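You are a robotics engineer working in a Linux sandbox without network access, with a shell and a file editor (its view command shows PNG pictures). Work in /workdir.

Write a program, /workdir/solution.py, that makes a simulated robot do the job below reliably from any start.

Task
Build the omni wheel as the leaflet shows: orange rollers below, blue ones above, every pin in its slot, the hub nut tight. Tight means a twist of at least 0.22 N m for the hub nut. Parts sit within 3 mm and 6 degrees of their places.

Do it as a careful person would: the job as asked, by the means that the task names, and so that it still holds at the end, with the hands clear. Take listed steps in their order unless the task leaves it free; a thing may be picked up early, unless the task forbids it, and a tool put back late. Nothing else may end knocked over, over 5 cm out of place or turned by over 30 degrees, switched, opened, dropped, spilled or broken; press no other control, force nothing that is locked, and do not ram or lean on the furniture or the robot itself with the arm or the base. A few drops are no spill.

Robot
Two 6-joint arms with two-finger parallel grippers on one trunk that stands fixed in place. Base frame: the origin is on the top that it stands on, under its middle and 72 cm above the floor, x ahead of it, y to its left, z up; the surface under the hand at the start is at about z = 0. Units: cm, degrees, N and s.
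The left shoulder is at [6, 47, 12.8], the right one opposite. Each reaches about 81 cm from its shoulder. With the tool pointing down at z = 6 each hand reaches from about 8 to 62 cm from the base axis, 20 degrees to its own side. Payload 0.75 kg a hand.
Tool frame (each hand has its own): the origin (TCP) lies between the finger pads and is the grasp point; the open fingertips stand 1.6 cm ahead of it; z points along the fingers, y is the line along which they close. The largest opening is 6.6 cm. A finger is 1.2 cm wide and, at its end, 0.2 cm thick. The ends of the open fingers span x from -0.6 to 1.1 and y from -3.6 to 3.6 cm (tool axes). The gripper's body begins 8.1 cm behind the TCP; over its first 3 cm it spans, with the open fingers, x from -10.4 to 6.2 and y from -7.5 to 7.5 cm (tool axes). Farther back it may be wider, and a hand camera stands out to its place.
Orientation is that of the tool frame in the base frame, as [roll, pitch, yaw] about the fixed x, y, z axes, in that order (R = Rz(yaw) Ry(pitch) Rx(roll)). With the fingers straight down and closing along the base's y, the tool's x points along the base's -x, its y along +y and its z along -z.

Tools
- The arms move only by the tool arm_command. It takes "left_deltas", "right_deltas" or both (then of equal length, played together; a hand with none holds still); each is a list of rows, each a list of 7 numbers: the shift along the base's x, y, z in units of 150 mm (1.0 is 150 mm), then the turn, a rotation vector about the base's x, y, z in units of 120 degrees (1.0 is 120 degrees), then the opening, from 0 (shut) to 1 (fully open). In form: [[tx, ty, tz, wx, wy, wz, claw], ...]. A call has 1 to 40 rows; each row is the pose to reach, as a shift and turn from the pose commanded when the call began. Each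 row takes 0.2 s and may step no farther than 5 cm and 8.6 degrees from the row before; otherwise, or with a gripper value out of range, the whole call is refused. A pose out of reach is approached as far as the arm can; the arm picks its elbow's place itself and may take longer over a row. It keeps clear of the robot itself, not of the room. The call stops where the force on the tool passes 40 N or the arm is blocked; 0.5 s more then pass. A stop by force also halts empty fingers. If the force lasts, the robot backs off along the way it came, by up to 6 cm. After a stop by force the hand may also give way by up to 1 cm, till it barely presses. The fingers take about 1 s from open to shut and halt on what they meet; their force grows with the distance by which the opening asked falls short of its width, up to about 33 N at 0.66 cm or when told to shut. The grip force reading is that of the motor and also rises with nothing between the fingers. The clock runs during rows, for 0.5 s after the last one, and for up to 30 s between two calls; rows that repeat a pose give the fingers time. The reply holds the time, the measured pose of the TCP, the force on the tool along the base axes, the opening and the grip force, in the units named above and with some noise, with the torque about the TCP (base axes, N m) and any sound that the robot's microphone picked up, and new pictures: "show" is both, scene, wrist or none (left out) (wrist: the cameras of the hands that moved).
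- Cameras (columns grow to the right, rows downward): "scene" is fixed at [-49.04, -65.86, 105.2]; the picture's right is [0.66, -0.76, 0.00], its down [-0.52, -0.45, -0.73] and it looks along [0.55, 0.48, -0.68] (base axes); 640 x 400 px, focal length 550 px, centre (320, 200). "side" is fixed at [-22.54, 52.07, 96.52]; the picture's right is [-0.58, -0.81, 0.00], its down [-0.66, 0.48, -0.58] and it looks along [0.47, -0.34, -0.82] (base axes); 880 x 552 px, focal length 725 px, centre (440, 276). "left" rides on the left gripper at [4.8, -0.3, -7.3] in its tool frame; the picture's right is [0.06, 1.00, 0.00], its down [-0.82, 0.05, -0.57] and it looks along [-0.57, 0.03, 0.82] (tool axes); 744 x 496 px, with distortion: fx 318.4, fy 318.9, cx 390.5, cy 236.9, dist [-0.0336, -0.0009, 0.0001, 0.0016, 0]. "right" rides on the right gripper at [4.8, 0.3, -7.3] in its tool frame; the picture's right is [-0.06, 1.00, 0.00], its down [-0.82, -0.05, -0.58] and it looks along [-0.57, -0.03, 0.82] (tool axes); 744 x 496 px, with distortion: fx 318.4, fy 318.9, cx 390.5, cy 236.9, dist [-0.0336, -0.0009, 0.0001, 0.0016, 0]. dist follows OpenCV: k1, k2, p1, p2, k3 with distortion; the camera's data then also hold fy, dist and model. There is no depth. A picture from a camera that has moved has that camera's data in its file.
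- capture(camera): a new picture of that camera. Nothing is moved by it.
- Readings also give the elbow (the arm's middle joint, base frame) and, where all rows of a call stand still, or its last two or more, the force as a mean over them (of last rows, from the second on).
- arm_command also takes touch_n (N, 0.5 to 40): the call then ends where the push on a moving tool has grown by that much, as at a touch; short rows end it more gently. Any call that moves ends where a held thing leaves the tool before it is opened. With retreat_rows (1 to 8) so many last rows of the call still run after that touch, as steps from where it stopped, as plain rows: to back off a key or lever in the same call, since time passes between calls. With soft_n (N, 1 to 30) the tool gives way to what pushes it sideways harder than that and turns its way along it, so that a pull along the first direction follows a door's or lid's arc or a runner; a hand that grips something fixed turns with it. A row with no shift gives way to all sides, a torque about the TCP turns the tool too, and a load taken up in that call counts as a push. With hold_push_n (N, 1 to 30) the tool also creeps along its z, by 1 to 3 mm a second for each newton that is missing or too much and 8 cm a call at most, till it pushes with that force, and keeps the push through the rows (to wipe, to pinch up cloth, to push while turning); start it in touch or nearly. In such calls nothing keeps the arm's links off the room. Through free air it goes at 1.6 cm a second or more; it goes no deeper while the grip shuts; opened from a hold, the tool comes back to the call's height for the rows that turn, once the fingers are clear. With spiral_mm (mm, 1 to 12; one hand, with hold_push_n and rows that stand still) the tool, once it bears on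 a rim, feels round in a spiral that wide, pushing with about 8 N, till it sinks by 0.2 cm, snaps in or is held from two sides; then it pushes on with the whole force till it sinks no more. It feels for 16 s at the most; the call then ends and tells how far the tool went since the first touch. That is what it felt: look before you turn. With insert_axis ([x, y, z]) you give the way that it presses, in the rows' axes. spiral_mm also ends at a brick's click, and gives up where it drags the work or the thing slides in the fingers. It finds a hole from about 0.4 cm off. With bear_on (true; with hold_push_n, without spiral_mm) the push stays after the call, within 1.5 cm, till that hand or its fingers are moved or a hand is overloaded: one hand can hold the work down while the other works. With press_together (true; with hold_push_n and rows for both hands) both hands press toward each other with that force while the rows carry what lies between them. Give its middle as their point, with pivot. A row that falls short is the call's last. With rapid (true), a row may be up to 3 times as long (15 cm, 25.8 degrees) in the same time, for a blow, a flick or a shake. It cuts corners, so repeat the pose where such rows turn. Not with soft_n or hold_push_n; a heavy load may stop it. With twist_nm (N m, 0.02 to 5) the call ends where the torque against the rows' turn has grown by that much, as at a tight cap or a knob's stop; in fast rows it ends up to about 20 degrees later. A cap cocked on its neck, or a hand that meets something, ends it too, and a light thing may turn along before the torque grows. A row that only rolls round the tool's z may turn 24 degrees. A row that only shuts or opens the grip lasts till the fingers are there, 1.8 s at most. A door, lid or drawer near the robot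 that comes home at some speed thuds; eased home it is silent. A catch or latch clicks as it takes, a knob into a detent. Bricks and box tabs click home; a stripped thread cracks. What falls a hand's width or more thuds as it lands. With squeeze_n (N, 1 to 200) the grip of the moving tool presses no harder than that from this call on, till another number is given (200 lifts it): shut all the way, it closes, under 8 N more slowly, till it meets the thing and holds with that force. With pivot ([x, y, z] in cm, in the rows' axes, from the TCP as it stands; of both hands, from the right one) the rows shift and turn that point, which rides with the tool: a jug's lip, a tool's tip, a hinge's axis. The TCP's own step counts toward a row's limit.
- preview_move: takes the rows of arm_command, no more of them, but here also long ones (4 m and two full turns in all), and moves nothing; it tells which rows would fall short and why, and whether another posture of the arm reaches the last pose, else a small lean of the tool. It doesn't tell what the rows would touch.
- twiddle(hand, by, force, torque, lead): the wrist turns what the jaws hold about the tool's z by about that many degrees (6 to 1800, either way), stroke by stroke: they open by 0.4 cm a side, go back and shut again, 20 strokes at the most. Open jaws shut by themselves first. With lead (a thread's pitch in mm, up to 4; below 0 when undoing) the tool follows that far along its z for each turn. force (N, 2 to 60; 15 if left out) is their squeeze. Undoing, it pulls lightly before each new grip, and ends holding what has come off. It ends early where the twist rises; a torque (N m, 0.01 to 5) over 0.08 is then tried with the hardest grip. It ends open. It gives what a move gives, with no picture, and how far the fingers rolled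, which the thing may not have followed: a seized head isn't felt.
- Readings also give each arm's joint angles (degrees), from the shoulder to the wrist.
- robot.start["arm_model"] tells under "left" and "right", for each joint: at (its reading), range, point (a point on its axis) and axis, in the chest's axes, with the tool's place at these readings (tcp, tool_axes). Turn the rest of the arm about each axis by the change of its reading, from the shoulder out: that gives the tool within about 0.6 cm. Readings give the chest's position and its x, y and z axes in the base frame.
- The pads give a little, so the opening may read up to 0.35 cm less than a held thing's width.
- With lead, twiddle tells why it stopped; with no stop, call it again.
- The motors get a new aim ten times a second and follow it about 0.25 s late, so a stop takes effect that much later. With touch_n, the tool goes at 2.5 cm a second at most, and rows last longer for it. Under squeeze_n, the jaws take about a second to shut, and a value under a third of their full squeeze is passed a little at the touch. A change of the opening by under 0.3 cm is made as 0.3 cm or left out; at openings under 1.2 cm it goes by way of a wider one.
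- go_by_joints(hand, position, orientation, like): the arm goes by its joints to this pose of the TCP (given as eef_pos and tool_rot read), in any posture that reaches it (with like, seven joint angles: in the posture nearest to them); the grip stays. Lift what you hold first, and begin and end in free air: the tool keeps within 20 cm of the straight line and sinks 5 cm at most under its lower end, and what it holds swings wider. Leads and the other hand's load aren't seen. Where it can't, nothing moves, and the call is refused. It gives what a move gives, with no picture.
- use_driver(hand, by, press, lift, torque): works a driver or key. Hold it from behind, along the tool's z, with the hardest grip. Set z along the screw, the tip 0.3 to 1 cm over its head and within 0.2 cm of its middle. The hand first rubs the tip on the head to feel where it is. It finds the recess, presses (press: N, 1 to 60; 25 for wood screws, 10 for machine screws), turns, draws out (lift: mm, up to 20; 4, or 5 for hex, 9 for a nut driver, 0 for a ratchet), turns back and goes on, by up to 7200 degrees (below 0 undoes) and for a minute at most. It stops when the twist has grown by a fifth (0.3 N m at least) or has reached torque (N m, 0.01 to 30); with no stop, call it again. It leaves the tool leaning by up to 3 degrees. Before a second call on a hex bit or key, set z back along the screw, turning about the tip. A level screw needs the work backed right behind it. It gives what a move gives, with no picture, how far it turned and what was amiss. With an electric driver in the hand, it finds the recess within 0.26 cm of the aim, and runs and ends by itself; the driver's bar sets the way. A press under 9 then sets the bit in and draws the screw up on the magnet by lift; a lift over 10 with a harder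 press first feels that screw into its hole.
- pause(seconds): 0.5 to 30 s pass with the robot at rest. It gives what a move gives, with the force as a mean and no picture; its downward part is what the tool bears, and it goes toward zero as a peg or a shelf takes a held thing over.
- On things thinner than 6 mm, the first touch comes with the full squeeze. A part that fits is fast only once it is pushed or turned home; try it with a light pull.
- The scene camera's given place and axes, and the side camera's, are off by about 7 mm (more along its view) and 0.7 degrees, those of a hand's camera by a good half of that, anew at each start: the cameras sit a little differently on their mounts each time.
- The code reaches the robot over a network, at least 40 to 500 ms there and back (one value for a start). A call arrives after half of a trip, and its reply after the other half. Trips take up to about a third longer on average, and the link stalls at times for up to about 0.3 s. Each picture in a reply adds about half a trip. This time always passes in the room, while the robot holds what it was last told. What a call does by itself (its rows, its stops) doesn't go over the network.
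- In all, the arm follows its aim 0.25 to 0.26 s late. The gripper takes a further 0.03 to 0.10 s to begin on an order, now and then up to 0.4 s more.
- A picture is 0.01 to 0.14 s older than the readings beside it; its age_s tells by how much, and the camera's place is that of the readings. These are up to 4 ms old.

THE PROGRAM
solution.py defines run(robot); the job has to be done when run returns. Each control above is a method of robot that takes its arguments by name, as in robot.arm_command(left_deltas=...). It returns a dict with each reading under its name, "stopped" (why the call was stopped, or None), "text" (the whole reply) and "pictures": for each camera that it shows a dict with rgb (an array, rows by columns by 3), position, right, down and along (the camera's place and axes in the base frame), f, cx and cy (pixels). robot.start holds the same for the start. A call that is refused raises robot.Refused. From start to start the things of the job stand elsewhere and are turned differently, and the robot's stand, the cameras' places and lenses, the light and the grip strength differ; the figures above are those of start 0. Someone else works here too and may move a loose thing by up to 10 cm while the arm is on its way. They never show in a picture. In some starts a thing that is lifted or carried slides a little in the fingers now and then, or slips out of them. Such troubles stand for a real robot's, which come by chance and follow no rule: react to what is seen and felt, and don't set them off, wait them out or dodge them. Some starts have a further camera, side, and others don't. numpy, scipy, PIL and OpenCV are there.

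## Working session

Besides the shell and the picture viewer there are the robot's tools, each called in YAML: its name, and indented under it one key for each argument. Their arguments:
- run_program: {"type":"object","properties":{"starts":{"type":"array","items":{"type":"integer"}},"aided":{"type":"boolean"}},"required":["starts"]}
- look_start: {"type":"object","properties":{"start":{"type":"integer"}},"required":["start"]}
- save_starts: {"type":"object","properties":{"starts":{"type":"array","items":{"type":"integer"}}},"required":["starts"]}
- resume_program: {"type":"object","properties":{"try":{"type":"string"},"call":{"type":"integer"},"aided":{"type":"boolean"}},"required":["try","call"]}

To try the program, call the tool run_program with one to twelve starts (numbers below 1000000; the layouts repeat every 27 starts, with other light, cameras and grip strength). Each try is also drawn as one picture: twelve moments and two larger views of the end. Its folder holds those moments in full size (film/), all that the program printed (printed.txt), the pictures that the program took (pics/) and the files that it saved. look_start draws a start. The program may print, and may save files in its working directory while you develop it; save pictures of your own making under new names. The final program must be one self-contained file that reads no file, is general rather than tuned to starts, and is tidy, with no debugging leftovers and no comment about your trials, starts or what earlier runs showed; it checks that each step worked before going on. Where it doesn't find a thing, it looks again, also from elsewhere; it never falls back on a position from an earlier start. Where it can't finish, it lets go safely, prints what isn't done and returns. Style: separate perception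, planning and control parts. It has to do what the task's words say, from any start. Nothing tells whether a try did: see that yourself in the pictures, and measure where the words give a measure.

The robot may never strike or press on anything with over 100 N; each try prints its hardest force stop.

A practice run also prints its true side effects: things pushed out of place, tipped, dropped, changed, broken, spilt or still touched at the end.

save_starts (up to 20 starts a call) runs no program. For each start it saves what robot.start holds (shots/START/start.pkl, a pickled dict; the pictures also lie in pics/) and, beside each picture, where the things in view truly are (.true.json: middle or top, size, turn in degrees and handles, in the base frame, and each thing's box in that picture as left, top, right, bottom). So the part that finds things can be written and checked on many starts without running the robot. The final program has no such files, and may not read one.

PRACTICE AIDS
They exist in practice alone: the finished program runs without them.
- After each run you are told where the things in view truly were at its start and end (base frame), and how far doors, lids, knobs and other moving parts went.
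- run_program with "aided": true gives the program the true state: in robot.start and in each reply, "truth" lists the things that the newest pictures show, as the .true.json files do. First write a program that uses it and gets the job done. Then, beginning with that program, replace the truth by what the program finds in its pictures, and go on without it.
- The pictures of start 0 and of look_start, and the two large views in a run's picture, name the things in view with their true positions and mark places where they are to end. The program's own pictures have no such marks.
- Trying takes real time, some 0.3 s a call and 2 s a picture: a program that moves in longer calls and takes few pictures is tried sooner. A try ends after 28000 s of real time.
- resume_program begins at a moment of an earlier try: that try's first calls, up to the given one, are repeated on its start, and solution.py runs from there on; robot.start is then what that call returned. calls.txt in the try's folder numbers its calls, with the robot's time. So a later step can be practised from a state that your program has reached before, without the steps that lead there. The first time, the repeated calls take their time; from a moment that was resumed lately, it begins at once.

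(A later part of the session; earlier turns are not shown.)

View /workdir/runs/017_start21/film.png

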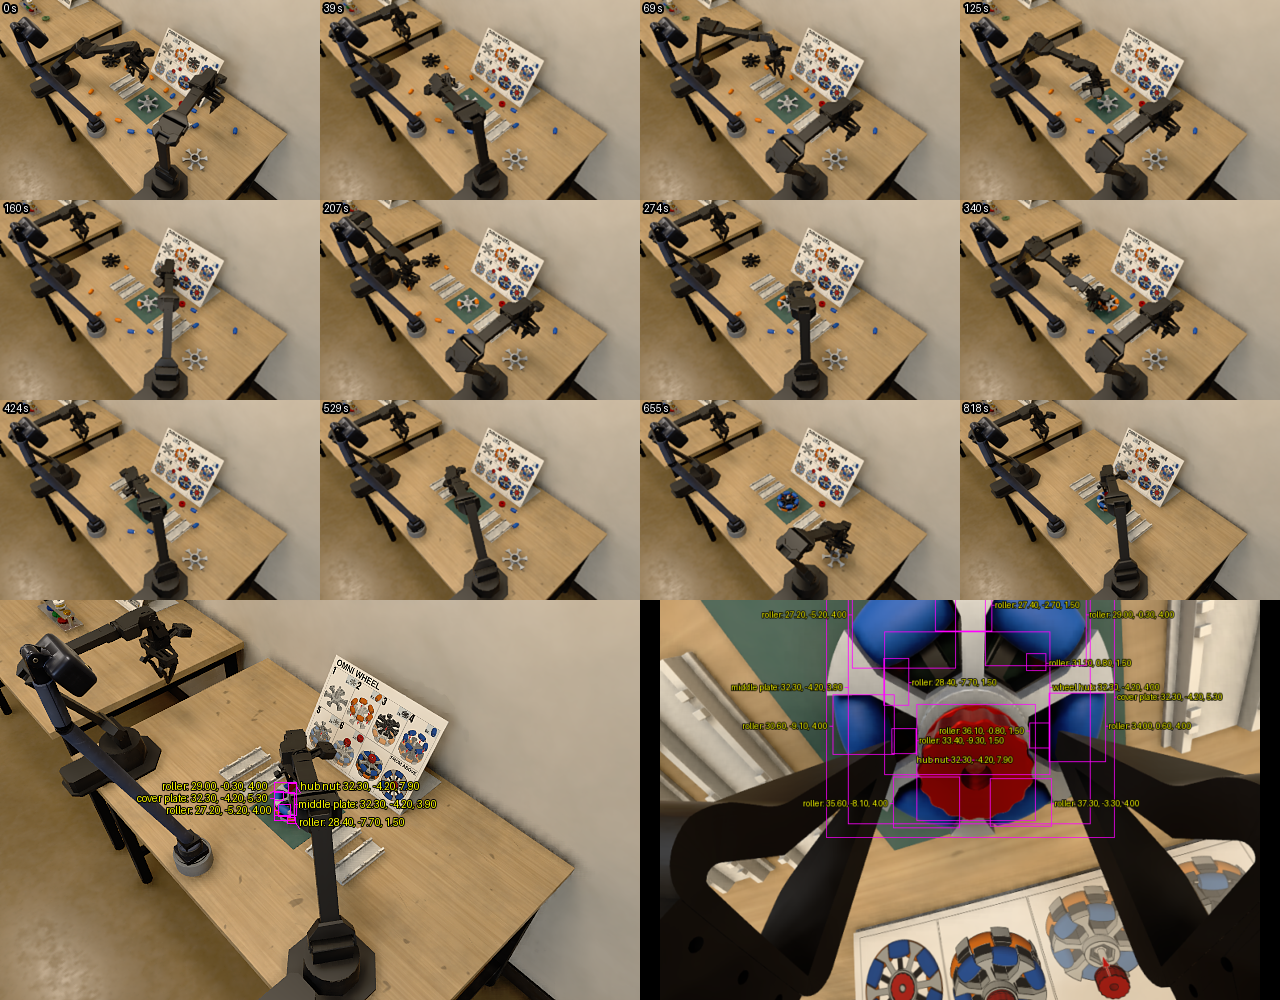

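```bash
cd /workdir && cat src/30_vision.py src/32_find.py src/35_calib.py
```

```text
# ============================================================================
# Perception, part 1: pictures, and fitting a shape's edges to them
# ============================================================================

class View:
    """One picture; self.T is the camera's pose in the base frame."""

    def __init__(self, picture):
        self.rgb = picture["rgb"]
        self.size = np.array(self.rgb.shape[1::-1])
        self.f = np.array([picture["f"], picture.get("fy", picture["f"])])
        self.centre = np.array([picture["cx"], picture["cy"]])
        self.dist = np.array(picture.get("dist", np.zeros(5)), float)
        axes = np.c_[picture["right"], picture["down"], picture["along"]]
        self.T = pose(Rotation.from_matrix(axes).as_matrix(), picture["position"])
        self.blockers, self.masks = [], {}
        self.tones = np.sqrt(cv2.GaussianBlur(self.rgb.astype(np.float32), (0, 0), 0.6) + 6.0)

    @property
    def eye(self):
        return self.T[:3, 3]

    def pixels(self, points):
        """Pixels of base-frame points, and whether they are in the picture."""
        p = apply(inv(self.T), points)
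        x, y = (p[..., :2] / np.maximum(p[..., 2:], 1e-3)).T
        k1, k2, p1, p2, _ = self.dist
        r2 = np.minimum(x * x + y * y, 4.0)
        gain = 1 + k1 * r2 + k2 * r2 * r2
        bent = np.stack([x * gain + 2 * p1 * x * y + p2 * (r2 + 2 * x * x),
                         y * gain + p1 * (r2 + 2 * y * y) + 2 * p2 * x * y]).T
        uv = bent * self.f + self.centre
        return uv, (p[..., 2] > 0.5) & (uv > 3).all(-1) & (uv < self.size - 4).all(-1)

    def rays(self, uv):
        K = np.array([[self.f[0], 0, self.centre[0]], [0, self.f[1], self.centre[1]], [0, 0, 1]])
        xy = cv2.undistortPoints(np.asarray(uv, float).reshape(-1, 1, 2), K, self.dist)[:, 0]
        return unit(np.c_[xy, np.ones(len(xy))] @ self.T[:3, :3].T)

    def on_plane(self, uv, z):
        rays = self.rays(uv)
        return self.eye + rays * ((z - self.eye[2]) / np.minimum(rays[:, 2:], -1e-3))

    def sample(self, image, uv):
        uv = np.asarray(uv, np.float32)
        flat = uv.reshape(-1, 2)
        flat = np.pad(flat, ((0, -len(flat) % 1024), (0, 0))).reshape(-1, 1024, 2)
        values = cv2.remap(image, flat, None, cv2.INTER_LINEAR, borderMode=cv2.BORDER_REPLICATE)
        return values.reshape(-1, *image.shape[2:])[:uv.size // 2].reshape(uv.shape[:-1] + image.shape[2:])

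    def sees(self, points, others=()):
        """Which base-frame points are in the picture and not behind a known thing."""
        seen = self.pixels(points)[1]
        for thing in [*self.blockers, *others]:
            back = inv(thing.T)
            seen[seen] = ~thing.shape.hides(apply(back, self.eye), apply(back, points[seen]), grow=0.08)
        return seen


class HandView(View):
    """A picture of a hand's camera, placed by what is known of the arm."""

    def __init__(self, picture, arm, q, opening):
        super().__init__(picture)
        self.arm, self.q, self.opening, self.fingers = arm, q, opening, make_fingers(opening)
        self.place()

    def place(self):
        self.tool = self.arm.tool(self.q)
        self.T = self.tool @ self.arm.mount
        self.blockers = [Thing("fingers", self.tool, self.fingers)]


def visible_edges(view, shape, T, others=()):
    eye = apply(inv(T), view.eye)
    points, tangents = shape.edges(eye)
    keep = np.linalg.norm(np.cross(tangents, unit(points - eye)), axis=1) > 0.3
    keep[keep] = view.sees(apply(T, points[keep]), others)
    keep[keep] = ~shape.hides(eye, points[keep])
    return points[keep], tangents[keep]


def edge_normals(view, T, points, tangents):
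    uv = view.pixels(apply(T, points))[0]
    along = unit(view.pixels(apply(T, points + 0.02 * tangents))[0] - uv)
    return uv, along[:, ::-1] * (1, -1)


def edge_candidates(view, uv, normals, reach):
    """For each sample, the offsets (px) and strengths of the picture's edges along its normal."""
    steps = np.arange(-reach - 1.5, reach + 1.6, 1.0)
    sideways = normals[:, ::-1] * (1, -1)
    line = uv[:, None] + steps[:, None] * normals[:, None]
    profile = sum(view.sample(view.tones, line + k * sideways[:, None]) for k in (-1.3, 0, 1.3)) / 3
    slope = np.linalg.norm(np.diff(profile, axis=1), axis=2)
    before, here, after = slope[:, :-2], slope[:, 1:-1], slope[:, 2:]
    peak = (here >= before) & (here > after)
    offsets = steps[1:-2] + 0.5 + 0.5 * (before - after) / np.minimum(before - 2 * here + after, -1e-6) * peak
    return offsets, peak * np.clip((here - 0.2) / 0.8, 0, 1) * (0.6 + 0.4 * np.minimum(here / 2.5, 1))


def fit(view, thing, spread, reach=8, others=(), expected=None):
    """The thing at the nearby pose where its edges lie on the picture's; reach is in pixels.

    spread holds the uncertainty of the expected pose (the thing's, if none is given): three shifts
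    and three turns, in the thing's own axes.
    """
    T = thing.T
    back = inv(T if expected is None else expected)
    stiffness = np.diag(1 / np.square(spread))
    support, points = 0.0, []
    for window in (reach, max(3, reach // 2), 3):
        points, tangents = visible_edges(view, thing.shape, T, others)
        if len(points) < 8:
            return replace(thing, support=0.0, count=0)
        uv, normals = edge_normals(view, T, points, tangents)
        offsets, strength = edge_candidates(view, uv, normals, window)
        nudges = np.eye(6) * 1e-2
        J = np.stack([((view.pixels(apply(T @ from_vector(n), points))[0] - uv) * normals).sum(1) * 1e2
                      for n in nudges], 1)
        drift, step = to_vector(back @ T), np.zeros(6)
        for sigma in np.geomspace(max(window / 2, 1), max(window / 5, 0.7), 6):
            miss = offsets - (J @ step)[:, None]
            w = strength * np.exp(-0.5 * (miss / sigma) ** 2)
            w /= w.sum(1, keepdims=True) + 0.15
            gain = 0.15 / sigma ** 2
            H = gain * (J.T * w.sum(1)) @ J + stiffness
            step = np.linalg.solve(H, gain * J.T @ (w * offsets).sum(1) - stiffness @ drift)
        T = T @ from_vector(step)
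        miss = offsets - (J @ step)[:, None]
        support = float((np.minimum(strength * 2, 1) * np.exp(-0.5 * (miss / 0.9) ** 2)).max(1).mean())
    return replace(thing, T=T, support=support, count=len(points))


def flattened(view, frame, low, high, scale, others=()):
    """The picture's tones on a rectangle of the frame's xy-plane, and where that plane is in sight."""
    x, y = (np.arange(a, b, 1 / scale) for a, b in zip(low, high))
    grid = apply(frame, np.stack(np.meshgrid(x, y, [0.0]), -1).reshape(-1, 3))
    tones = view.sample(view.tones, view.pixels(grid)[0]).reshape(len(y), len(x), 3)
    return tones, view.sees(grid, others).reshape(len(y), len(x))


def likely_poses(view, shape, frame, low, high, yaws, count, others=(), scale=5.0, slack=0.2):
    """Poses on a rectangle of the frame's xy-plane at which the edges of the shape's face suit the picture best."""
    tones, seen = flattened(view, frame @ shift(0, 0, shape.face), low, high, scale, others)
    gx, gy = cv2.Sobel(tones, cv2.CV_32F, 1, 0) / 8, cv2.Sobel(tones, cv2.CV_32F, 0, 1) / 8
    doubled = np.dstack([(gx * gx - gy * gy).sum(2), 2 * (gx * gy).sum(2)])
    size = np.linalg.norm(doubled, axis=2, keepdims=True) + 1e-6
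    doubled *= np.clip((np.sqrt(size) - 0.1) / 0.5, 0, 1) / size * minimum_filter(seen, 5)[..., None]
    doubled = cv2.GaussianBlur(doubled, (0, 0), slack * scale)
    on_face = (np.abs(shape.points[:, 2] - shape.face) < 0.05) & (np.abs(shape.tangents[:, 2]) < 0.1)
    half = math.ceil(np.linalg.norm(shape.points[on_face, :2], axis=1).max() * scale) + 1
    scores = []
    for yaw in yaws:
        u, v = np.round(apply(turn("z", yaw), shape.points[on_face])[:, :2] * scale + half).astype(int).T
        angle = 2 * np.arctan2(*apply(turn("z", yaw + 90), shape.tangents[on_face]).T[1::-1])
        pattern = np.zeros((2, 2 * half + 1, 2 * half + 1), np.float32)
        np.add.at(pattern[0], (v, u), np.cos(angle))
        np.add.at(pattern[1], (v, u), np.sin(angle))
        scores.append(sum(cv2.filter2D(doubled[..., k], -1, pattern[k], borderType=cv2.BORDER_CONSTANT)
                          for k in (0, 1)) / len(u))
    best, best_yaw = np.max(scores, 0), np.argmax(scores, 0)
    peaks = np.argwhere((best == maximum_filter(best, round(1.5 * scale))) & (best > 0.05))
    return [(best[v, u], frame @ shift(low[0] + u / scale, low[1] + v / scale, 0) @ turn("z", yaws[best_yaw[v, u]]))
            for v, u in sorted(peaks, key=lambda p: -best[tuple(p)])[:count]]


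def home_in(view, thing, spread, others=(), slack=0.7):
    """Fit from a guess whose edges may be off by the slack (cm)."""
    reach = round(np.clip(slack * view.f[0] / norm(thing.T[:3, 3] - view.eye), 5, 20))
    rough = fit(view, thing, spread, reach, others)
    return fit(view, rough, spread, max(4, reach // 2), others, expected=thing.T)
# ============================================================================
# Perception, part 2: finding things
# ============================================================================

TABLE_LOW, TABLE_HIGH = np.array([-6.0, -72.0]), np.array([68.0, 72.0])
SURFACE = 0.1   # between the bare table and the mat
LYING = np.array([1.5, 1.5, 0.03, 0.3, 0.3, 20.0])   # doubt in the pose of a thing that lies flat on the table


def merit(thing):
    """How much of a picture speaks for a fitted thing."""
    return (thing.support - 0.35) * thing.count


def colour_mask(view, kind):
    """Which pixels have the colour of a roller, the nut or a rack."""
    if kind not in view.masks:
        r, g, b = cv2.GaussianBlur(view.rgb.astype(np.float32), (0, 0), 0.8).transpose(2, 0, 1)
        if kind == BLUE:
            mask = binary_fill_holes((b > 1.5 * r + 6) & (b > 1.3 * g))
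        elif kind == ORANGE:
            vivid = (r > 35) & (b < 0.25 * r) & (g < 0.65 * r - 0.4 * b)
            mask = binary_fill_holes((vivid | (r - b > 145)) & (g > 0.3 * r))
        elif kind == NUT:
            mask = binary_fill_holes((r > 30) & (b < 0.3 * r) & (g < 0.26 * r))
        else:
            mask = (r > 50) & (b > 0.68 * r) & (g < 1.1 * r)
        view.masks[kind] = mask.astype(np.uint8)
    return view.masks[kind]


def colour_share(view, thing, others=()):
    """How much of what should show of a roller, the nut or a rack has its colour."""
    if thing.kind == NUT:
        inside = ring(1.3, NUT_HEIGHT, 16)
    elif thing.kind == RACK:
        inside = np.array([(x, y, 0.35) for x in np.linspace(-7.5, 7.5, 16) for y in (-1, 1)])
    else:
        inside = np.vstack([apply(turn("y", 90), ring(0.6, x, 6)) for x in np.linspace(-1.3, 1.3, 5)])
    points = apply(thing.T, inside)
    points = points[view.sees(points, others)]
    if len(points) < 0.3 * len(inside):
        return 0.0
    return float(view.sample(colour_mask(view, thing.kind), view.pixels(points)[0]).mean())


def find_coloured(view, kind, others=(), height=SURFACE):
    """All rollers of a colour, or the nut, as lying on a surface of that height."""
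    mask, found = colour_mask(view, kind).copy(), []
    middle = NUT_HEIGHT / 2 if kind == NUT else ROLLER_RADIUS
    for _ in range(60):
        depth = cv2.distanceTransform(mask, cv2.DIST_L2, 5)
        if depth.max() < 3:
            break
        labels = cv2.connectedComponents((depth > 0.7 * depth.max()).astype(np.uint8))[1]
        uv = np.argwhere(labels == labels.flat[depth.argmax()]).mean(0)[::-1]
        mask[labels == labels.flat[depth.argmax()]] = 0
        cv2.circle(mask, uv.round().astype(int).tolist(), round(1.5 * depth.max()), 0, -1)
        p = view.on_plane(uv, height + middle)[0]
        thickness = depth.max() * norm(p - view.eye) / view.f[0]
        if (p[:2] < TABLE_LOW).any() or (p[:2] > TABLE_HIGH).any() or thickness < 0.5 or not view.sees(p[None], others)[0]:
            continue
        if kind == NUT:
            guesses = [shift(p - (0, 0, middle))]
        else:
            guesses = [shift(p) @ turn("z", yaw) for yaw in range(0, 180, 30)]
        fits = [home_in(view, Thing(kind, T), LYING, [*others, *found]) for T in guesses]
        best = max(fits, key=lambda thing: thing.support)
        if best.support > 0.45 and colour_share(view, best, others) > 0.7:
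            found.append(best)
            outline = cv2.convexHull(view.pixels(apply(best.T, best.shape.corners))[0].round().astype(np.int32))
            cv2.fillConvexPoly(mask, outline, 0)
    return found


def find_outlined(view, kind, others=(), low=TABLE_LOW, high=TABLE_HIGH):
    """Likely places of a hub, a plate or racks that lie flat in a rectangle of the table."""
    if kind != RACK:
        guesses = likely_poses(view, SHAPES[kind], np.eye(4), low, high, np.arange(0, 60, 5), 4, others, scale=4.0)
        return [home_in(view, Thing(kind, T), (1, 1, 1, 3, 3, 5), others) for score, T in guesses if score > 0.12]
    found = []
    for _, T in likely_poses(view, SHAPES[RACK], np.eye(4), low, high, np.arange(0, 180, 4), 14, others, scale=4.0):
        if colour_share(view, Thing(RACK, T), others) > 0.85:
            fits = [home_in(view, Thing(RACK, T @ shift(0, y, 0)), (1, 1, 0.3, 0.5, 0.5, 4), others, 0.5) for y in (-0.6, 0, 0.6)]
            found.append(max(fits, key=merit))
    return found


def find_leaflet(view):
    """The likeliest pose of the leaflet, which leans back somewhere ahead, facing the robot."""
    guesses = []
    for x in np.arange(42, 62, 1.5):
        for yaw in (-10, -5, 0, 5, 10):
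            frame = shift(x, 0, 0.55) @ turn("z", yaw - 90) @ turn("x", 60)
            guesses += [(score, T) for score, T in likely_poses(view, SHAPES[LEAFLET], frame, (-50, -2), (50, 32), [0], 3, scale=2.5, slack=0.35)
                        if abs(T[2, 3] - 0.55) < 1]
    guesses = sorted(guesses, key=lambda guess: -guess[0])[:3]
    return [home_in(view, Thing(LEAFLET, T), (2, 1, 2, 2, 4, 2), slack=1.2) for _, T in guesses]
# ============================================================================
# Perception, part 3: calibration of the arms and their cameras
# ============================================================================

def find_mount(view):
    """The camera's pose in the tool frame, from where the fingers show in its picture; None if they don't."""
    bare, outline = copy.copy(view), copy.copy(view.fingers)
    bare.T, bare.blockers, outline.solids = np.eye(4), [], []
    outline.points = apply(inv(view.arm.mount), outline.points)
    outline.tangents = outline.tangents @ view.arm.mount[:3, :3]
    best = Thing("fingers", np.eye(4), outline)
    for guess in np.random.default_rng(0).normal(size=(60, 3)) * 0.45:
        found = fit(bare, best.at(shift(guess)), [1, 1, 1, 0.5, 0.5, 0.5], 16, expected=np.eye(4))
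        best = max(best, found, key=lambda thing: thing.support)
        if best.support > 0.93:
            break
    return view.arm.mount @ inv(best.T) if best.support > 0.7 else None


@dataclass
class Sighting:
    """A part that lies still, as one view has measured it."""
    view: HandView
    part: str
    in_camera: np.ndarray


def calibrate(arms, mounts, sightings, parts):
    """Corrects the arms so that all sightings of a part agree and the parts lie flat.

    mounts holds what the fingers told, and parts each part's rough pose and the doubt in its height
    and tilt. Returns the parts' poses and each sighting's misfit, in standard deviations.
    """
    names = list(parts)

    def unpack(x):
        for k, arm in enumerate(arms):
            arm.correct(x[18 * k:18 * k + 18])
        return {name: parts[name][0] @ from_vector(v) for name, v in zip(names, x[18 * len(arms):].reshape(-1, 6))}

    def misfit(sighting, poses):
        arm = sighting.view.arm
        v = to_vector(inv(poses[sighting.part]) @ arm.tool(sighting.view.q) @ arm.mount @ sighting.in_camera)
        v[5] = wrap(v[5], 60)
        far = max(1.0, norm(sighting.in_camera[:3, 3]) / 24)
        return v / np.r_[[0.04 * far ** 2] * 3, 0.25 * far, 0.25 * far, 0.12 * far]

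    def residuals(x):
        poses = unpack(x)
        out = [np.arcsinh(misfit(sighting, poses) / 2) * 2 for sighting in sightings]
        for arm, mount in zip(arms, mounts):
            out += [arm.errors / Arm.DOUBT, to_vector(arm.mount @ inv(mount)) / (0.06, 0.05, 0.08, 0.6, 0.6, 0.3)]
        out += [v / (5, 5, *parts[name][1], 10) for name, v in zip(names, x[18 * len(arms):].reshape(-1, 6))]
        return np.concatenate(out)

    start = np.r_[np.concatenate([arm.errors for arm in arms]), np.zeros(6 * len(names))]
    poses = unpack(least_squares(residuals, start, method="lm", xtol=1e-4, ftol=1e-4).x)
    return poses, [float(np.abs(misfit(sighting, poses)).max()) for sighting in sightings]


def calibrate_on_parts(scene, views, arms, mounts):
    """Calibrates on the hub and the plates, and places them and the views anew."""
    parts = {thing.kind: thing for thing in scene.loose(HUB, MIDDLE, COVER)}
    sightings = []
    for view, part in itertools.product(views, parts.values()):
        middle = part.T[:3, 3]
        if view.sees(middle[None])[0] and norm(middle - view.eye) < 60:
            found = max(find_outlined(view, part.kind, (), middle[:2] - 14, middle[:2] + 14), key=merit, default=None)
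            if found and found.support > 0.55 and found.count > 250:
                sightings.append(Sighting(view, part.kind, inv(view.T) @ fit(view, found, (2, 2, 2, 9, 9, 9), 4).T))
    rough = {kind: (level(shift(0, 0, 0.15 * (kind == HUB) - part.T[2, 3]) @ part.T), (0.12, 1, 1) if kind == HUB else (0.05, 0.2, 0.2))
             for kind, part in parts.items()}
    poses, misfits = calibrate(arms, mounts, sightings, rough)
    dbg('calibration', [(s.view.arm.side[0], s.part[0], round(m, 1)) for s, m in zip(sightings, misfits)])  #DBG
    for kind, T in poses.items():
        parts[kind].T = T
    for view in views:
        view.place()
```

```bash
cd /workdir && cat src/40_scene.py src/50_plan.py src/55_grasp.py
```

```text
# ============================================================================
# Perception, part 4: what lies where
# ============================================================================

ROLLERS, PLATES, SMALL = (ORANGE, BLUE), (HUB, MIDDLE, COVER), (ORANGE, BLUE, NUT)
STOCK = {HUB: 1, MIDDLE: 1, COVER: 1, NUT: 1, ORANGE: 6, BLUE: 6}


def round_about(kind):
    """About which of its axes a part looks the same however it is turned."""
    return kind in ROLLERS, False, kind == NUT


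def footprints_meet(a, b):
    """Whether two sightings of things are too close together to be of two things."""
    offset = apply(inv(a.T), b.T[:3, 3])
    if a.kind == RACK:
        return abs(offset[0]) < 15 and abs(offset[1]) < 5.5
    return norm(offset[:2]) < (2.0 if a.kind in SMALL else 8.0)


class Scene:
    """All known things; those of the wheel, from the hub up, move together."""

    def __init__(self):
        self.things, self.wheel = [], []

    def loose(self, *kinds):
        return [thing for thing in self.things if thing.kind in kinds and thing not in self.wheel]

    def fitted(self, *kinds):
        return [thing for thing in self.wheel if thing.kind in kinds]

    @property
    def top(self):
        return self.fitted(*PLATES)[-1]

    def others(self, *things):
        return [thing for thing in self.things if thing not in things]

    def missing(self, kind):
        return STOCK[kind] - sum(thing.kind == kind for thing in self.things)

    def note_leaflet(self, views):
        found = [thing for view in views for thing in find_leaflet(view) if thing.support > 0.45]
        if found:
            self.things = self.others(*self.loose(LEAFLET)) + [max(found, key=merit)]

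    def note(self, view, kind):
        """Enters the loose things of a kind that the view shows, and strikes those that have gone."""
        others = self.others(*self.loose(kind))
        if kind in SMALL:
            for thing in self.loose(kind):
                in_sight = view.sees(apply(thing.T, thing.shape.corners), self.others(thing)).mean() > 0.9
                if in_sight and colour_share(view, thing, self.others(thing)) < 0.3:
                    self.things.remove(thing)
            found = find_coloured(view, kind, others)
        else:
            others = self.loose(LEAFLET, *SMALL) + self.wheel
            found = [thing for thing in find_outlined(view, kind, others) if thing.support > 0.5 and thing.count > 200]
        for thing in found:
            self.enter(thing)

    def enter(self, new):
        """Keeps a sighting if it is better than those that it contradicts."""
        alike = PLATES if new.kind in PLATES else (new.kind,)
        rivals = [thing for thing in self.loose(*alike) if footprints_meet(new, thing)
                  or thing.kind == new.kind and STOCK.get(new.kind) == 1]
        if all(merit(new) > merit(thing) if thing.kind == new.kind else new.support > thing.support for thing in rivals):
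            self.things = self.others(*rivals) + [new]

    def refit(self, view, part):
        """Measures a part from close by; False if it isn't about where it was."""
        others = self.others(part)
        near = [thing for thing in others if thing.shape.distances(apply(inv(thing.T), part.T[None, :3, 3]))[0] < 2]
        for rack in (thing for thing in near if thing.kind == RACK):
            found = home_in(view, rack, (0.3, 0.3, 0.1, 0.3, 0.3, 1.5), self.others(rack), 0.3)
            rack.T = found.T if found.support > 0.4 and found.count > 60 else rack.T
        if part.kind not in SMALL:
            guesses, spread = [part], (0.8, 0.8, 0.5, 5, 5, 10)
        elif any(thing.kind == RACK or thing in self.wheel for thing in near):
            guesses, spread = [part], (0.8, 0.8, 0.3, *np.where(round_about(part.kind), 0.1, 10))
        else:
            guesses, spread = [part, *find_coloured(view, part.kind, others)], LYING
        fits = [home_in(view, guess, spread, others, 0.5) for guess in guesses if apart(guess.T, part.T) < 3]
        best = max(fits, key=merit)
        dbg_fit('refit', view, best, part, others)  #DBG
        if best.support < 0.45 or best.count < 50:
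            return False
        part.T = best.T
        return True

    def refit_wheel(self, view, held=(), least=100):
        """Measures the wheel by its uppermost plate, of which so many edge samples have to show; False if it isn't there."""
        top = self.top
        found = home_in(view, top, (0.5, 0.5, 0.2, 1, 1, 4), [*self.others(top), *held], 0.4)
        dbg_fit('wheel', view, found, top, [*self.others(top), *held])  #DBG
        if found.support < 0.45 or found.count < least:
            return False
        self.move_wheel(found.T)
        return True

    def refind_wheel(self, view, held=()):
        """Finds the wheel after it has been moved; False if the view doesn't show it."""
        top, others = self.top, [*self.loose(LEAFLET), *held]
        frame = shift(0, 0, top.T[2, 3])
        fits = []
        for _, T in likely_poses(view, top.shape, frame, top.T[:2, 3] - 20, top.T[:2, 3] + 20, np.arange(0, 60, 4), 5, others):
            T = T @ turn("z", -60 * round(heading((inv(top.T) @ T)[:3, 0]) / 60))
            riders = [thing.at(T @ inv(top.T) @ thing.T) for thing in self.wheel if thing is not top]
            fits.append(home_in(view, top.at(T), (1, 1, 0.2, 1, 1, 5), others + riders))
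        best = max(fits, key=merit, default=None)
        if best is None or best.support < 0.5 or best.count < 200:
            return False
        dbg_fit('refind', view, best, top, others)  #DBG
        self.move_wheel(best.T)
        return True

    def move_wheel(self, T):
        """Moves the wheel so that its uppermost plate has this pose."""
        motion = T @ np.linalg.inv(self.top.T)
        for thing in self.wheel:
            thing.T = motion @ thing.T


def refit_load(view, load):
    """Measures how a part sits in the fingers (load.T is in the tool frame); False if it doesn't show there."""
    spread = (0.3, 0.3, 0.3, *np.where(round_about(load.kind), 0.1, 4))
    found = home_in(view, load.at(view.tool @ load.T), spread, slack=0.4)
    dbg_fit('load', view, found, load.at(view.tool @ load.T), [])  #DBG
    if found.support < 0.35:
        return False
    load.T = inv(view.tool) @ found.T
    return True
# ============================================================================
# Planning, part 1: clearance and routes
# ============================================================================

def robot_fixtures(arms):
    """The camera mast and the arms' bases, with the room that the robot keeps round them."""
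    mast, base = Shape(), Shape()
    mast.add_round([(0, 6.2), (4, 6.2), (12, 5)])
    mast.add_round([(0, 4.0), (53, 4.0)], shift(0, 0, 7) @ turn("y", -17.7))
    base.add_round([(0, 11), (4, 11), (24, 9)])
    return [Thing("mast", np.eye(4), mast)] + [Thing("base", shift(*arm.shoulder[:2], 0), base) for arm in arms]


@functools.cache
def gripper_balls(opening):
    """Balls (x, y, z, radius) in the tool frame that outline the fingers, the body, the camera and the wrist."""
    balls = []
    for back in (0, 0.3, 0.6, 1.0, 1.5, 2.1, 2.8, 3.6, 4.4, 5.2, 6.1, 7.1):
        for x in np.linspace(-0.2 - 0.37 * back, 0.87 + 0.23 * back, 3 + int(back / 1.5)):
            for y in np.linspace(0.08 * back, 0.2 + 0.33 * back + 0.2 * max(back - 5.2, 0), 2 + int(back / 3)):
                balls += [(x, side * (opening / 2 + y), 1.62 - back, 0.07 * back) for side in (-1, 1)]
    balls += [(x, y, -7.2, 1.2) for x in (-2, 0, 2) for y in np.linspace(-1, 1, 9) * (opening / 2 + 3.5)]
    balls += [(x, y, -9.3, 1.9) for x in np.linspace(-9.2, 5, 8) for y in np.linspace(-6.3, 6.3, 7)]
    balls += [(5.6, y, -8, 2.6) for y in (-1, 1)] + [(0, 0, z, 5) for z in (-14, -17, -20)]
    return np.array(balls)


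class Planner:
    """Works out where the hands may go among the things of the scene."""

    def __init__(self, arms, scene):
        self.arms, self.scene, self.fixtures = arms, scene, robot_fixtures(arms)

    def clearance(self, arm, q, opening, load=None, ignore=(), limit=3.0):
        """Least distance from the arm and its load (a thing placed in the tool frame) to anything else."""
        frames = chain(arm.root, q + arm.zeros)
        balls = gripper_balls(round(opening, 1))
        if load:
            balls = np.vstack([balls, np.c_[apply(load.T, load.shape.corners), np.zeros(len(load.shape.corners))]])
        forearm = np.linspace(frames[2][:3, 3], frames[4][:3, 3], 8)
        points, radii = np.vstack([apply(frames[6], balls[:, :3]), forearm]), np.r_[balls[:, 3], [4.5] * 8]
        least = min(limit, (points[:, 2] - radii).min())
        for thing in self.fixtures + self.scene.things:
            near = np.linalg.norm(points - thing.T[:3, 3], axis=1) < thing.shape.radius + radii + least
            if near.any() and thing not in ignore:
                least = min(least, (thing.shape.distances(apply(inv(thing.T), points[near])) - radii[near]).min())
        return least

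    def route(self, arm, start, goal, opening, load=None):
        """Joint angles to pass through on a clear way to the goal, or None."""
        ends = [(arm.tool(q), self.clearance(arm, q, opening, load)) for q in (start, goal)]

        def is_clear(a, b):
            travel = jacobian(chain(arm.root, (a + b) / 2)) @ (b - a)
            for q in np.linspace(a, b, 2 + int(norm(travel[:3]) / 1.5 + norm(travel[3:]) / 8))[1:]:
                needed = min(2.5, *[room - 0.15 + 0.2 * norm(arm.tool(q)[:3, 3] - T[:3, 3]) for T, room in ends])
                if self.clearance(arm, q, opening, load) < needed:
                    return False
            return True

        for vias in self.detours(arm, start, goal):
            if all(is_clear(a, b) for a, b in zip([start, *vias], [*vias, goal])):
                return [*vias, goal]
        return None

    @staticmethod
    def detours(arm, start, goal):
        """Ever higher and wider ways round."""
        def aside(q, height, inward=0.0):
            T = arm.tool(q)
            way = unit((arm.shoulder - T[:3, 3]) * (1, 1, 0))
            for pull in (0, 2, 4, 7, 11, -3, -7):
                moved = arm.joints(shift(way * (inward + pull) + (0, 0, max(height - T[2, 3], 0))) @ T)
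                if moved is not None and abs(moved[5] - q[5]) < 90:
                    return moved
            return q

        yield []
        middle = (start + goal) / 2
        for height in (10, 13, 17, 22, 28):
            yield [aside(middle, height)]
            yield [aside(start, height), aside(goal, height)]
            for inward in (6, -6, 12):
                yield [aside(start, height), aside(middle, height, inward), aside(goal, height)]
                yield [aside(start, height, inward), aside(goal, height, inward)]
        rng = np.random.default_rng(0)
        for _ in range(150):
            height = rng.uniform(10, 28)
            wandering = np.clip(middle + rng.normal(size=6) * (20, 10, 15, 10, 10, 60), JOINT_LOW, JOINT_HIGH)
            yield [aside(q, height, rng.normal(0, 4)) for q in (start, wandering, goal)]
# ============================================================================
# Planning, part 2: viewpoints, holds and who carries what
# ============================================================================

def looking(eye, target, camera_side):
    """Tool pose that has the camera at the eye and the target in the part of its picture that the fingers leave free."""
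    z = unit(np.subtract(target, eye, dtype=float))
    x = unit(camera_side - z * np.dot(camera_side, z))
    return pose(np.c_[x, np.cross(z, x), z], eye) @ turn("y", 13) @ shift(-4.8, 0, 7.3)


def viewpoint(planner, arm, target, height, bearing=0.0, offset=(0.0, 0.0), load=None):
    """Joint angles for a look at a point of the table, or None.

    The eye is at the height, and at the offset (towards the shoulder, and across) from the point; the bearing turns the hand.
    """
    target = np.r_[target[:2], 0.0]
    inward = unit((arm.shoulder - target) * (1, 1, 0))
    across = np.cross((0, 0, np.sign(arm.shoulder[1])), inward)
    for pull in range(0, 30, 2):
        for ahead in (0, 4, 8, -4):
            eye = target + inward * (offset[0] + pull) + across * offset[1] + (ahead, 0, height)
            turned = apply(turn("z", bearing * np.sign(arm.shoulder[1]) * (1 - pull / 50)), inward)
            q = arm.joints(looking(eye, target, turned))
            if q is not None and strain(q) < 3 and planner.clearance(arm, q, FULL_OPENING, load) > 2.5:
                return q
    return None


def strain(q):
    """Grows as joints near their ends, where a move could no longer be corrected."""
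    room = np.minimum(q - JOINT_LOW, JOINT_HIGH - q)
    return float(np.sum(np.clip(1 - room / (10, 10, 30, 15, 12, 25), 0, 1) ** 2) * 8) + (100 if room.min() < 2.5 else 0)


@dataclass
class Hold:
    """A way to hold a part."""
    T: np.ndarray     # the part's pose in the tool frame
    width: float
    cost: float
    fits: bool        # whether the part can go into the wheel from this hold


def holds(kind):
    def hold(lean, depth, yaw, height, width, cost=0.0, fits=True, x=0.33):
        T = shift(x, 0, 1.62 - depth) @ turn("y", 180 + lean) @ turn("z", yaw) @ shift(0, 0, -height)
        return Hold(T, width, cost + (lean / 15) ** 2, fits)

    leans = (0, 10, -10, 19, -19, 27, -27)
    if kind in ROLLERS:
        return ([hold(lean, 0.55, 0, 0, 2 * ROLLER_RADIUS) for lean in leans]
                + [hold(lean, 0.5, 90, 0, 2 * PIN_END, 6, False) for lean in leans])
    if kind == MIDDLE:
        return [hold(lean, 0.55, 90, 3.55, BOSS_WIDTH) for lean in leans]
    if kind == COVER:
        return [hold(lean, 0.55, 0, 1.78 + abs(lean) / 150, 2 * RING_RADIUS) for lean in leans]
    if kind == HUB:
        return [hold(lean, 0.7, 0, STUD_TOP - 0.6, 1.0) for lean in leans]
    return [hold(lean, 0.6, 0, 0.95, 2 * NUT_RADIUS, fits=lean == 0, x=0.33 if lean else 0.0) for lean in leans]


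def symmetries(kind):
    """Turns of a part that leave it as it is."""
    if kind in ROLLERS:
        return [turn("z", flip) @ turn("x", roll) for flip in (0, 180) for roll in range(-30, 31, 5)]
    return [turn("z", yaw) for yaw in range(0, 360, 15 if kind == NUT else 60)]


@dataclass
class Stance:
    """The tool's pose at a part's place."""
    T: np.ndarray
    cost: float


LOOK_BACK, LIFT, SPARE_TO_TAKE, SPARE_TO_LEAVE = 3.5, 3.0, 1.2, 0.7


def backed(T, distance):
    return T @ shift(0, 0, -distance)


def best_stance(planner, arm, part, hold, spare, lift, near=None):
    """How the arm best has the part at its place in this hold, with the fingers opened by spare; None if it can't.

    The tool must be able to back off along itself, and to rise by the lift. A stance near a given one
    is preferred, and may then graze things.
    """
    options = []
    for turned in symmetries(part.kind):
        T = part.T @ turned @ inv(hold.T)
        q = arm.joints(T) if T[2, 2] < -0.8 else None
        if q is not None:
            change = 0 if near is None else norm(rotvec(inv(near) @ T)) / 5
            options.append((strain(q) + (tilt(T) / 15) ** 2 + abs(q[5]) / 200 + change, T, q))
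    best, least = Stance(None, 40.0), 0.1 if near is None else -0.25
    opening = min(hold.width + spare, FULL_OPENING)
    for cost, T, q in sorted(options, key=lambda option: option[0]):
        ways = [(q, opening), *[(arm.joints(backed(T, d)), opening) for d in (1.5, LOOK_BACK)],
                *[(arm.joints(raised(T, h)), hold.width) for h in (lift / 2, lift)]]
        if cost >= best.cost:
            break
        if any(way is None for way, _ in ways):
            continue
        cost += max(strain(way) for way, _ in ways) / 2
        room = 0.6
        for way, width in ways:
            if cost + 30 * (0.6 - room) ** 2 < best.cost and room > least:
                room = planner.clearance(arm, way, width, ignore=[part], limit=room)
        cost += 30 * (0.6 - room) ** 2
        if room > least and cost < best.cost:
            best = Stance(T, cost)
    return best if best.T is not None else None


@dataclass
class Seat:
    """A part's place on a plate of the wheel."""
    kind: str
    plate: Thing
    offset: np.ndarray

    @property
    def entry(self):
        """Height from which the part is lowered."""
        return {MIDDLE: 6.7, COVER: 4.1, NUT: 2.0}.get(self.kind, 1.65)

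    @property
    def part(self):
        return Thing(self.kind, self.plate.T @ self.offset)

    def error(self, T):
        """Shift and turn of a part at T from this place, in the place's axes, by the nearest symmetry."""
        E = inv(self.part.T) @ T
        if self.kind in ROLLERS:
            axis = E[:3, 0] * np.sign(E[0, 0])
            return np.r_[E[:3, 3], 0, -math.degrees(math.asin(axis[2])), heading(axis)]
        yaw = heading(E[:3, 0])
        return np.r_[E[:3, 3], rotvec(E @ turn("z", -yaw))[:2], 0 if self.kind == NUT else wrap(yaw, 60)]


def seats(plate, kind):
    if kind in ROLLERS:
        phase, top = (0, HUB_TOP) if kind == ORANGE else (30, MIDDLE_TOP)
        return [Seat(kind, plate, turn("z", phase + 60 * k) @ shift(SLOT_RADIUS, 0, top - SLOT_DEPTH) @ turn("z", 90))
                for k in range(6)]
    return [Seat(kind, plate, shift(0, 0, {MIDDLE: HUB_TOP, COVER: MIDDLE_TOP, NUT: COVER_TOP}[kind]))]


def free_seats(scene, kind):
    return [seat for seat in seats(scene.top, kind) if all(apart(seat.part.T, thing.T) > 2 for thing in scene.fitted(kind))]


@dataclass
class Carry:
    """One arm takes a part to its seat or, without a seat, to a spot from which it can go on."""
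    part: Thing
    arm: Arm
    hold: Hold
    cost: float
    seat: Seat = None
    spot: np.ndarray = None


def plan_carry(planner, parts, seats):
    """The next carry that gets one of the parts to a seat or nearer to it; None if there is none."""
    ways = [(arm, hold) for arm in planner.arms for hold in holds(parts[0].kind)]

    def costs(part, spare, lift, fitting):
        stances = [best_stance(planner, arm, part, hold, spare, lift) if hold.fits or not fitting else None for arm, hold in ways]
        return np.array([stance.cost if stance else 1e3 for stance in stances])

    taking = np.array([costs(part, SPARE_TO_TAKE, LIFT, False) + [hold.cost for _, hold in ways] for part in parts])
    fitting = np.array([costs(seat.part, SPARE_TO_LEAVE, seat.entry + 0.5, True) for seat in seats])
    direct = taking[:, None] + fitting[None]
    pairs = zip(*linear_sum_assignment(np.minimum(direct.min(2), 30)))
    i, j = min(pairs, key=lambda pair: direct[pair].min())
    k = direct[i, j].argmin()
    best = Carry(parts[i], *ways[k], direct[i, j, k], seat=seats[j]) if direct[i, j, k] < 1e3 else None
    if best and best.cost < 14:
        return best
    i = taking.min(1).argmin() if best is None else i
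    for spot in free_spots(planner, parts[i])[:40]:
        there = parts[i].at(spot)
        leaving = costs(there, SPARE_TO_TAKE, LIFT, False)
        first, second = taking[i] + leaving, leaving + fitting.min(0) + [hold.cost for _, hold in ways]
        cost = first.min() + second.min() + 8
        if cost < (best.cost if best else 1e3):
            best = Carry(parts[i], *ways[first.argmin()], cost, spot=spot)
        if second.min() < 5 and first.min() < taking[i].min() + 3:
            break
    return best


def free_spots(planner, part, around=(24.0, 0.0), spacing=3.0):
    """Poses in which the part could lie clear of everything, the nearest to a point first."""
    reach = np.linalg.norm(part.shape.corners[:, :2], axis=1).max()
    points = np.array([(x, y, 1.0) for x in np.arange(8, 50, spacing) for y in np.arange(-57, 58, spacing)])
    for thing in planner.fixtures + planner.scene.others(part):
        spare = 4.0 if thing in planner.scene.wheel else 1.8
        points = points[thing.shape.distances(apply(inv(thing.T), points)) > reach + spare]
    height = SURFACE + (ROLLER_RADIUS if part.kind in ROLLERS else 0.0)
    points = sorted(points, key=lambda p: norm(p[:2] - around))
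    return [shift(x, y, height) @ turn("z", yaw) for x, y, _ in points for yaw in ((90, 0) if part.kind in ROLLERS else (0,))]
```

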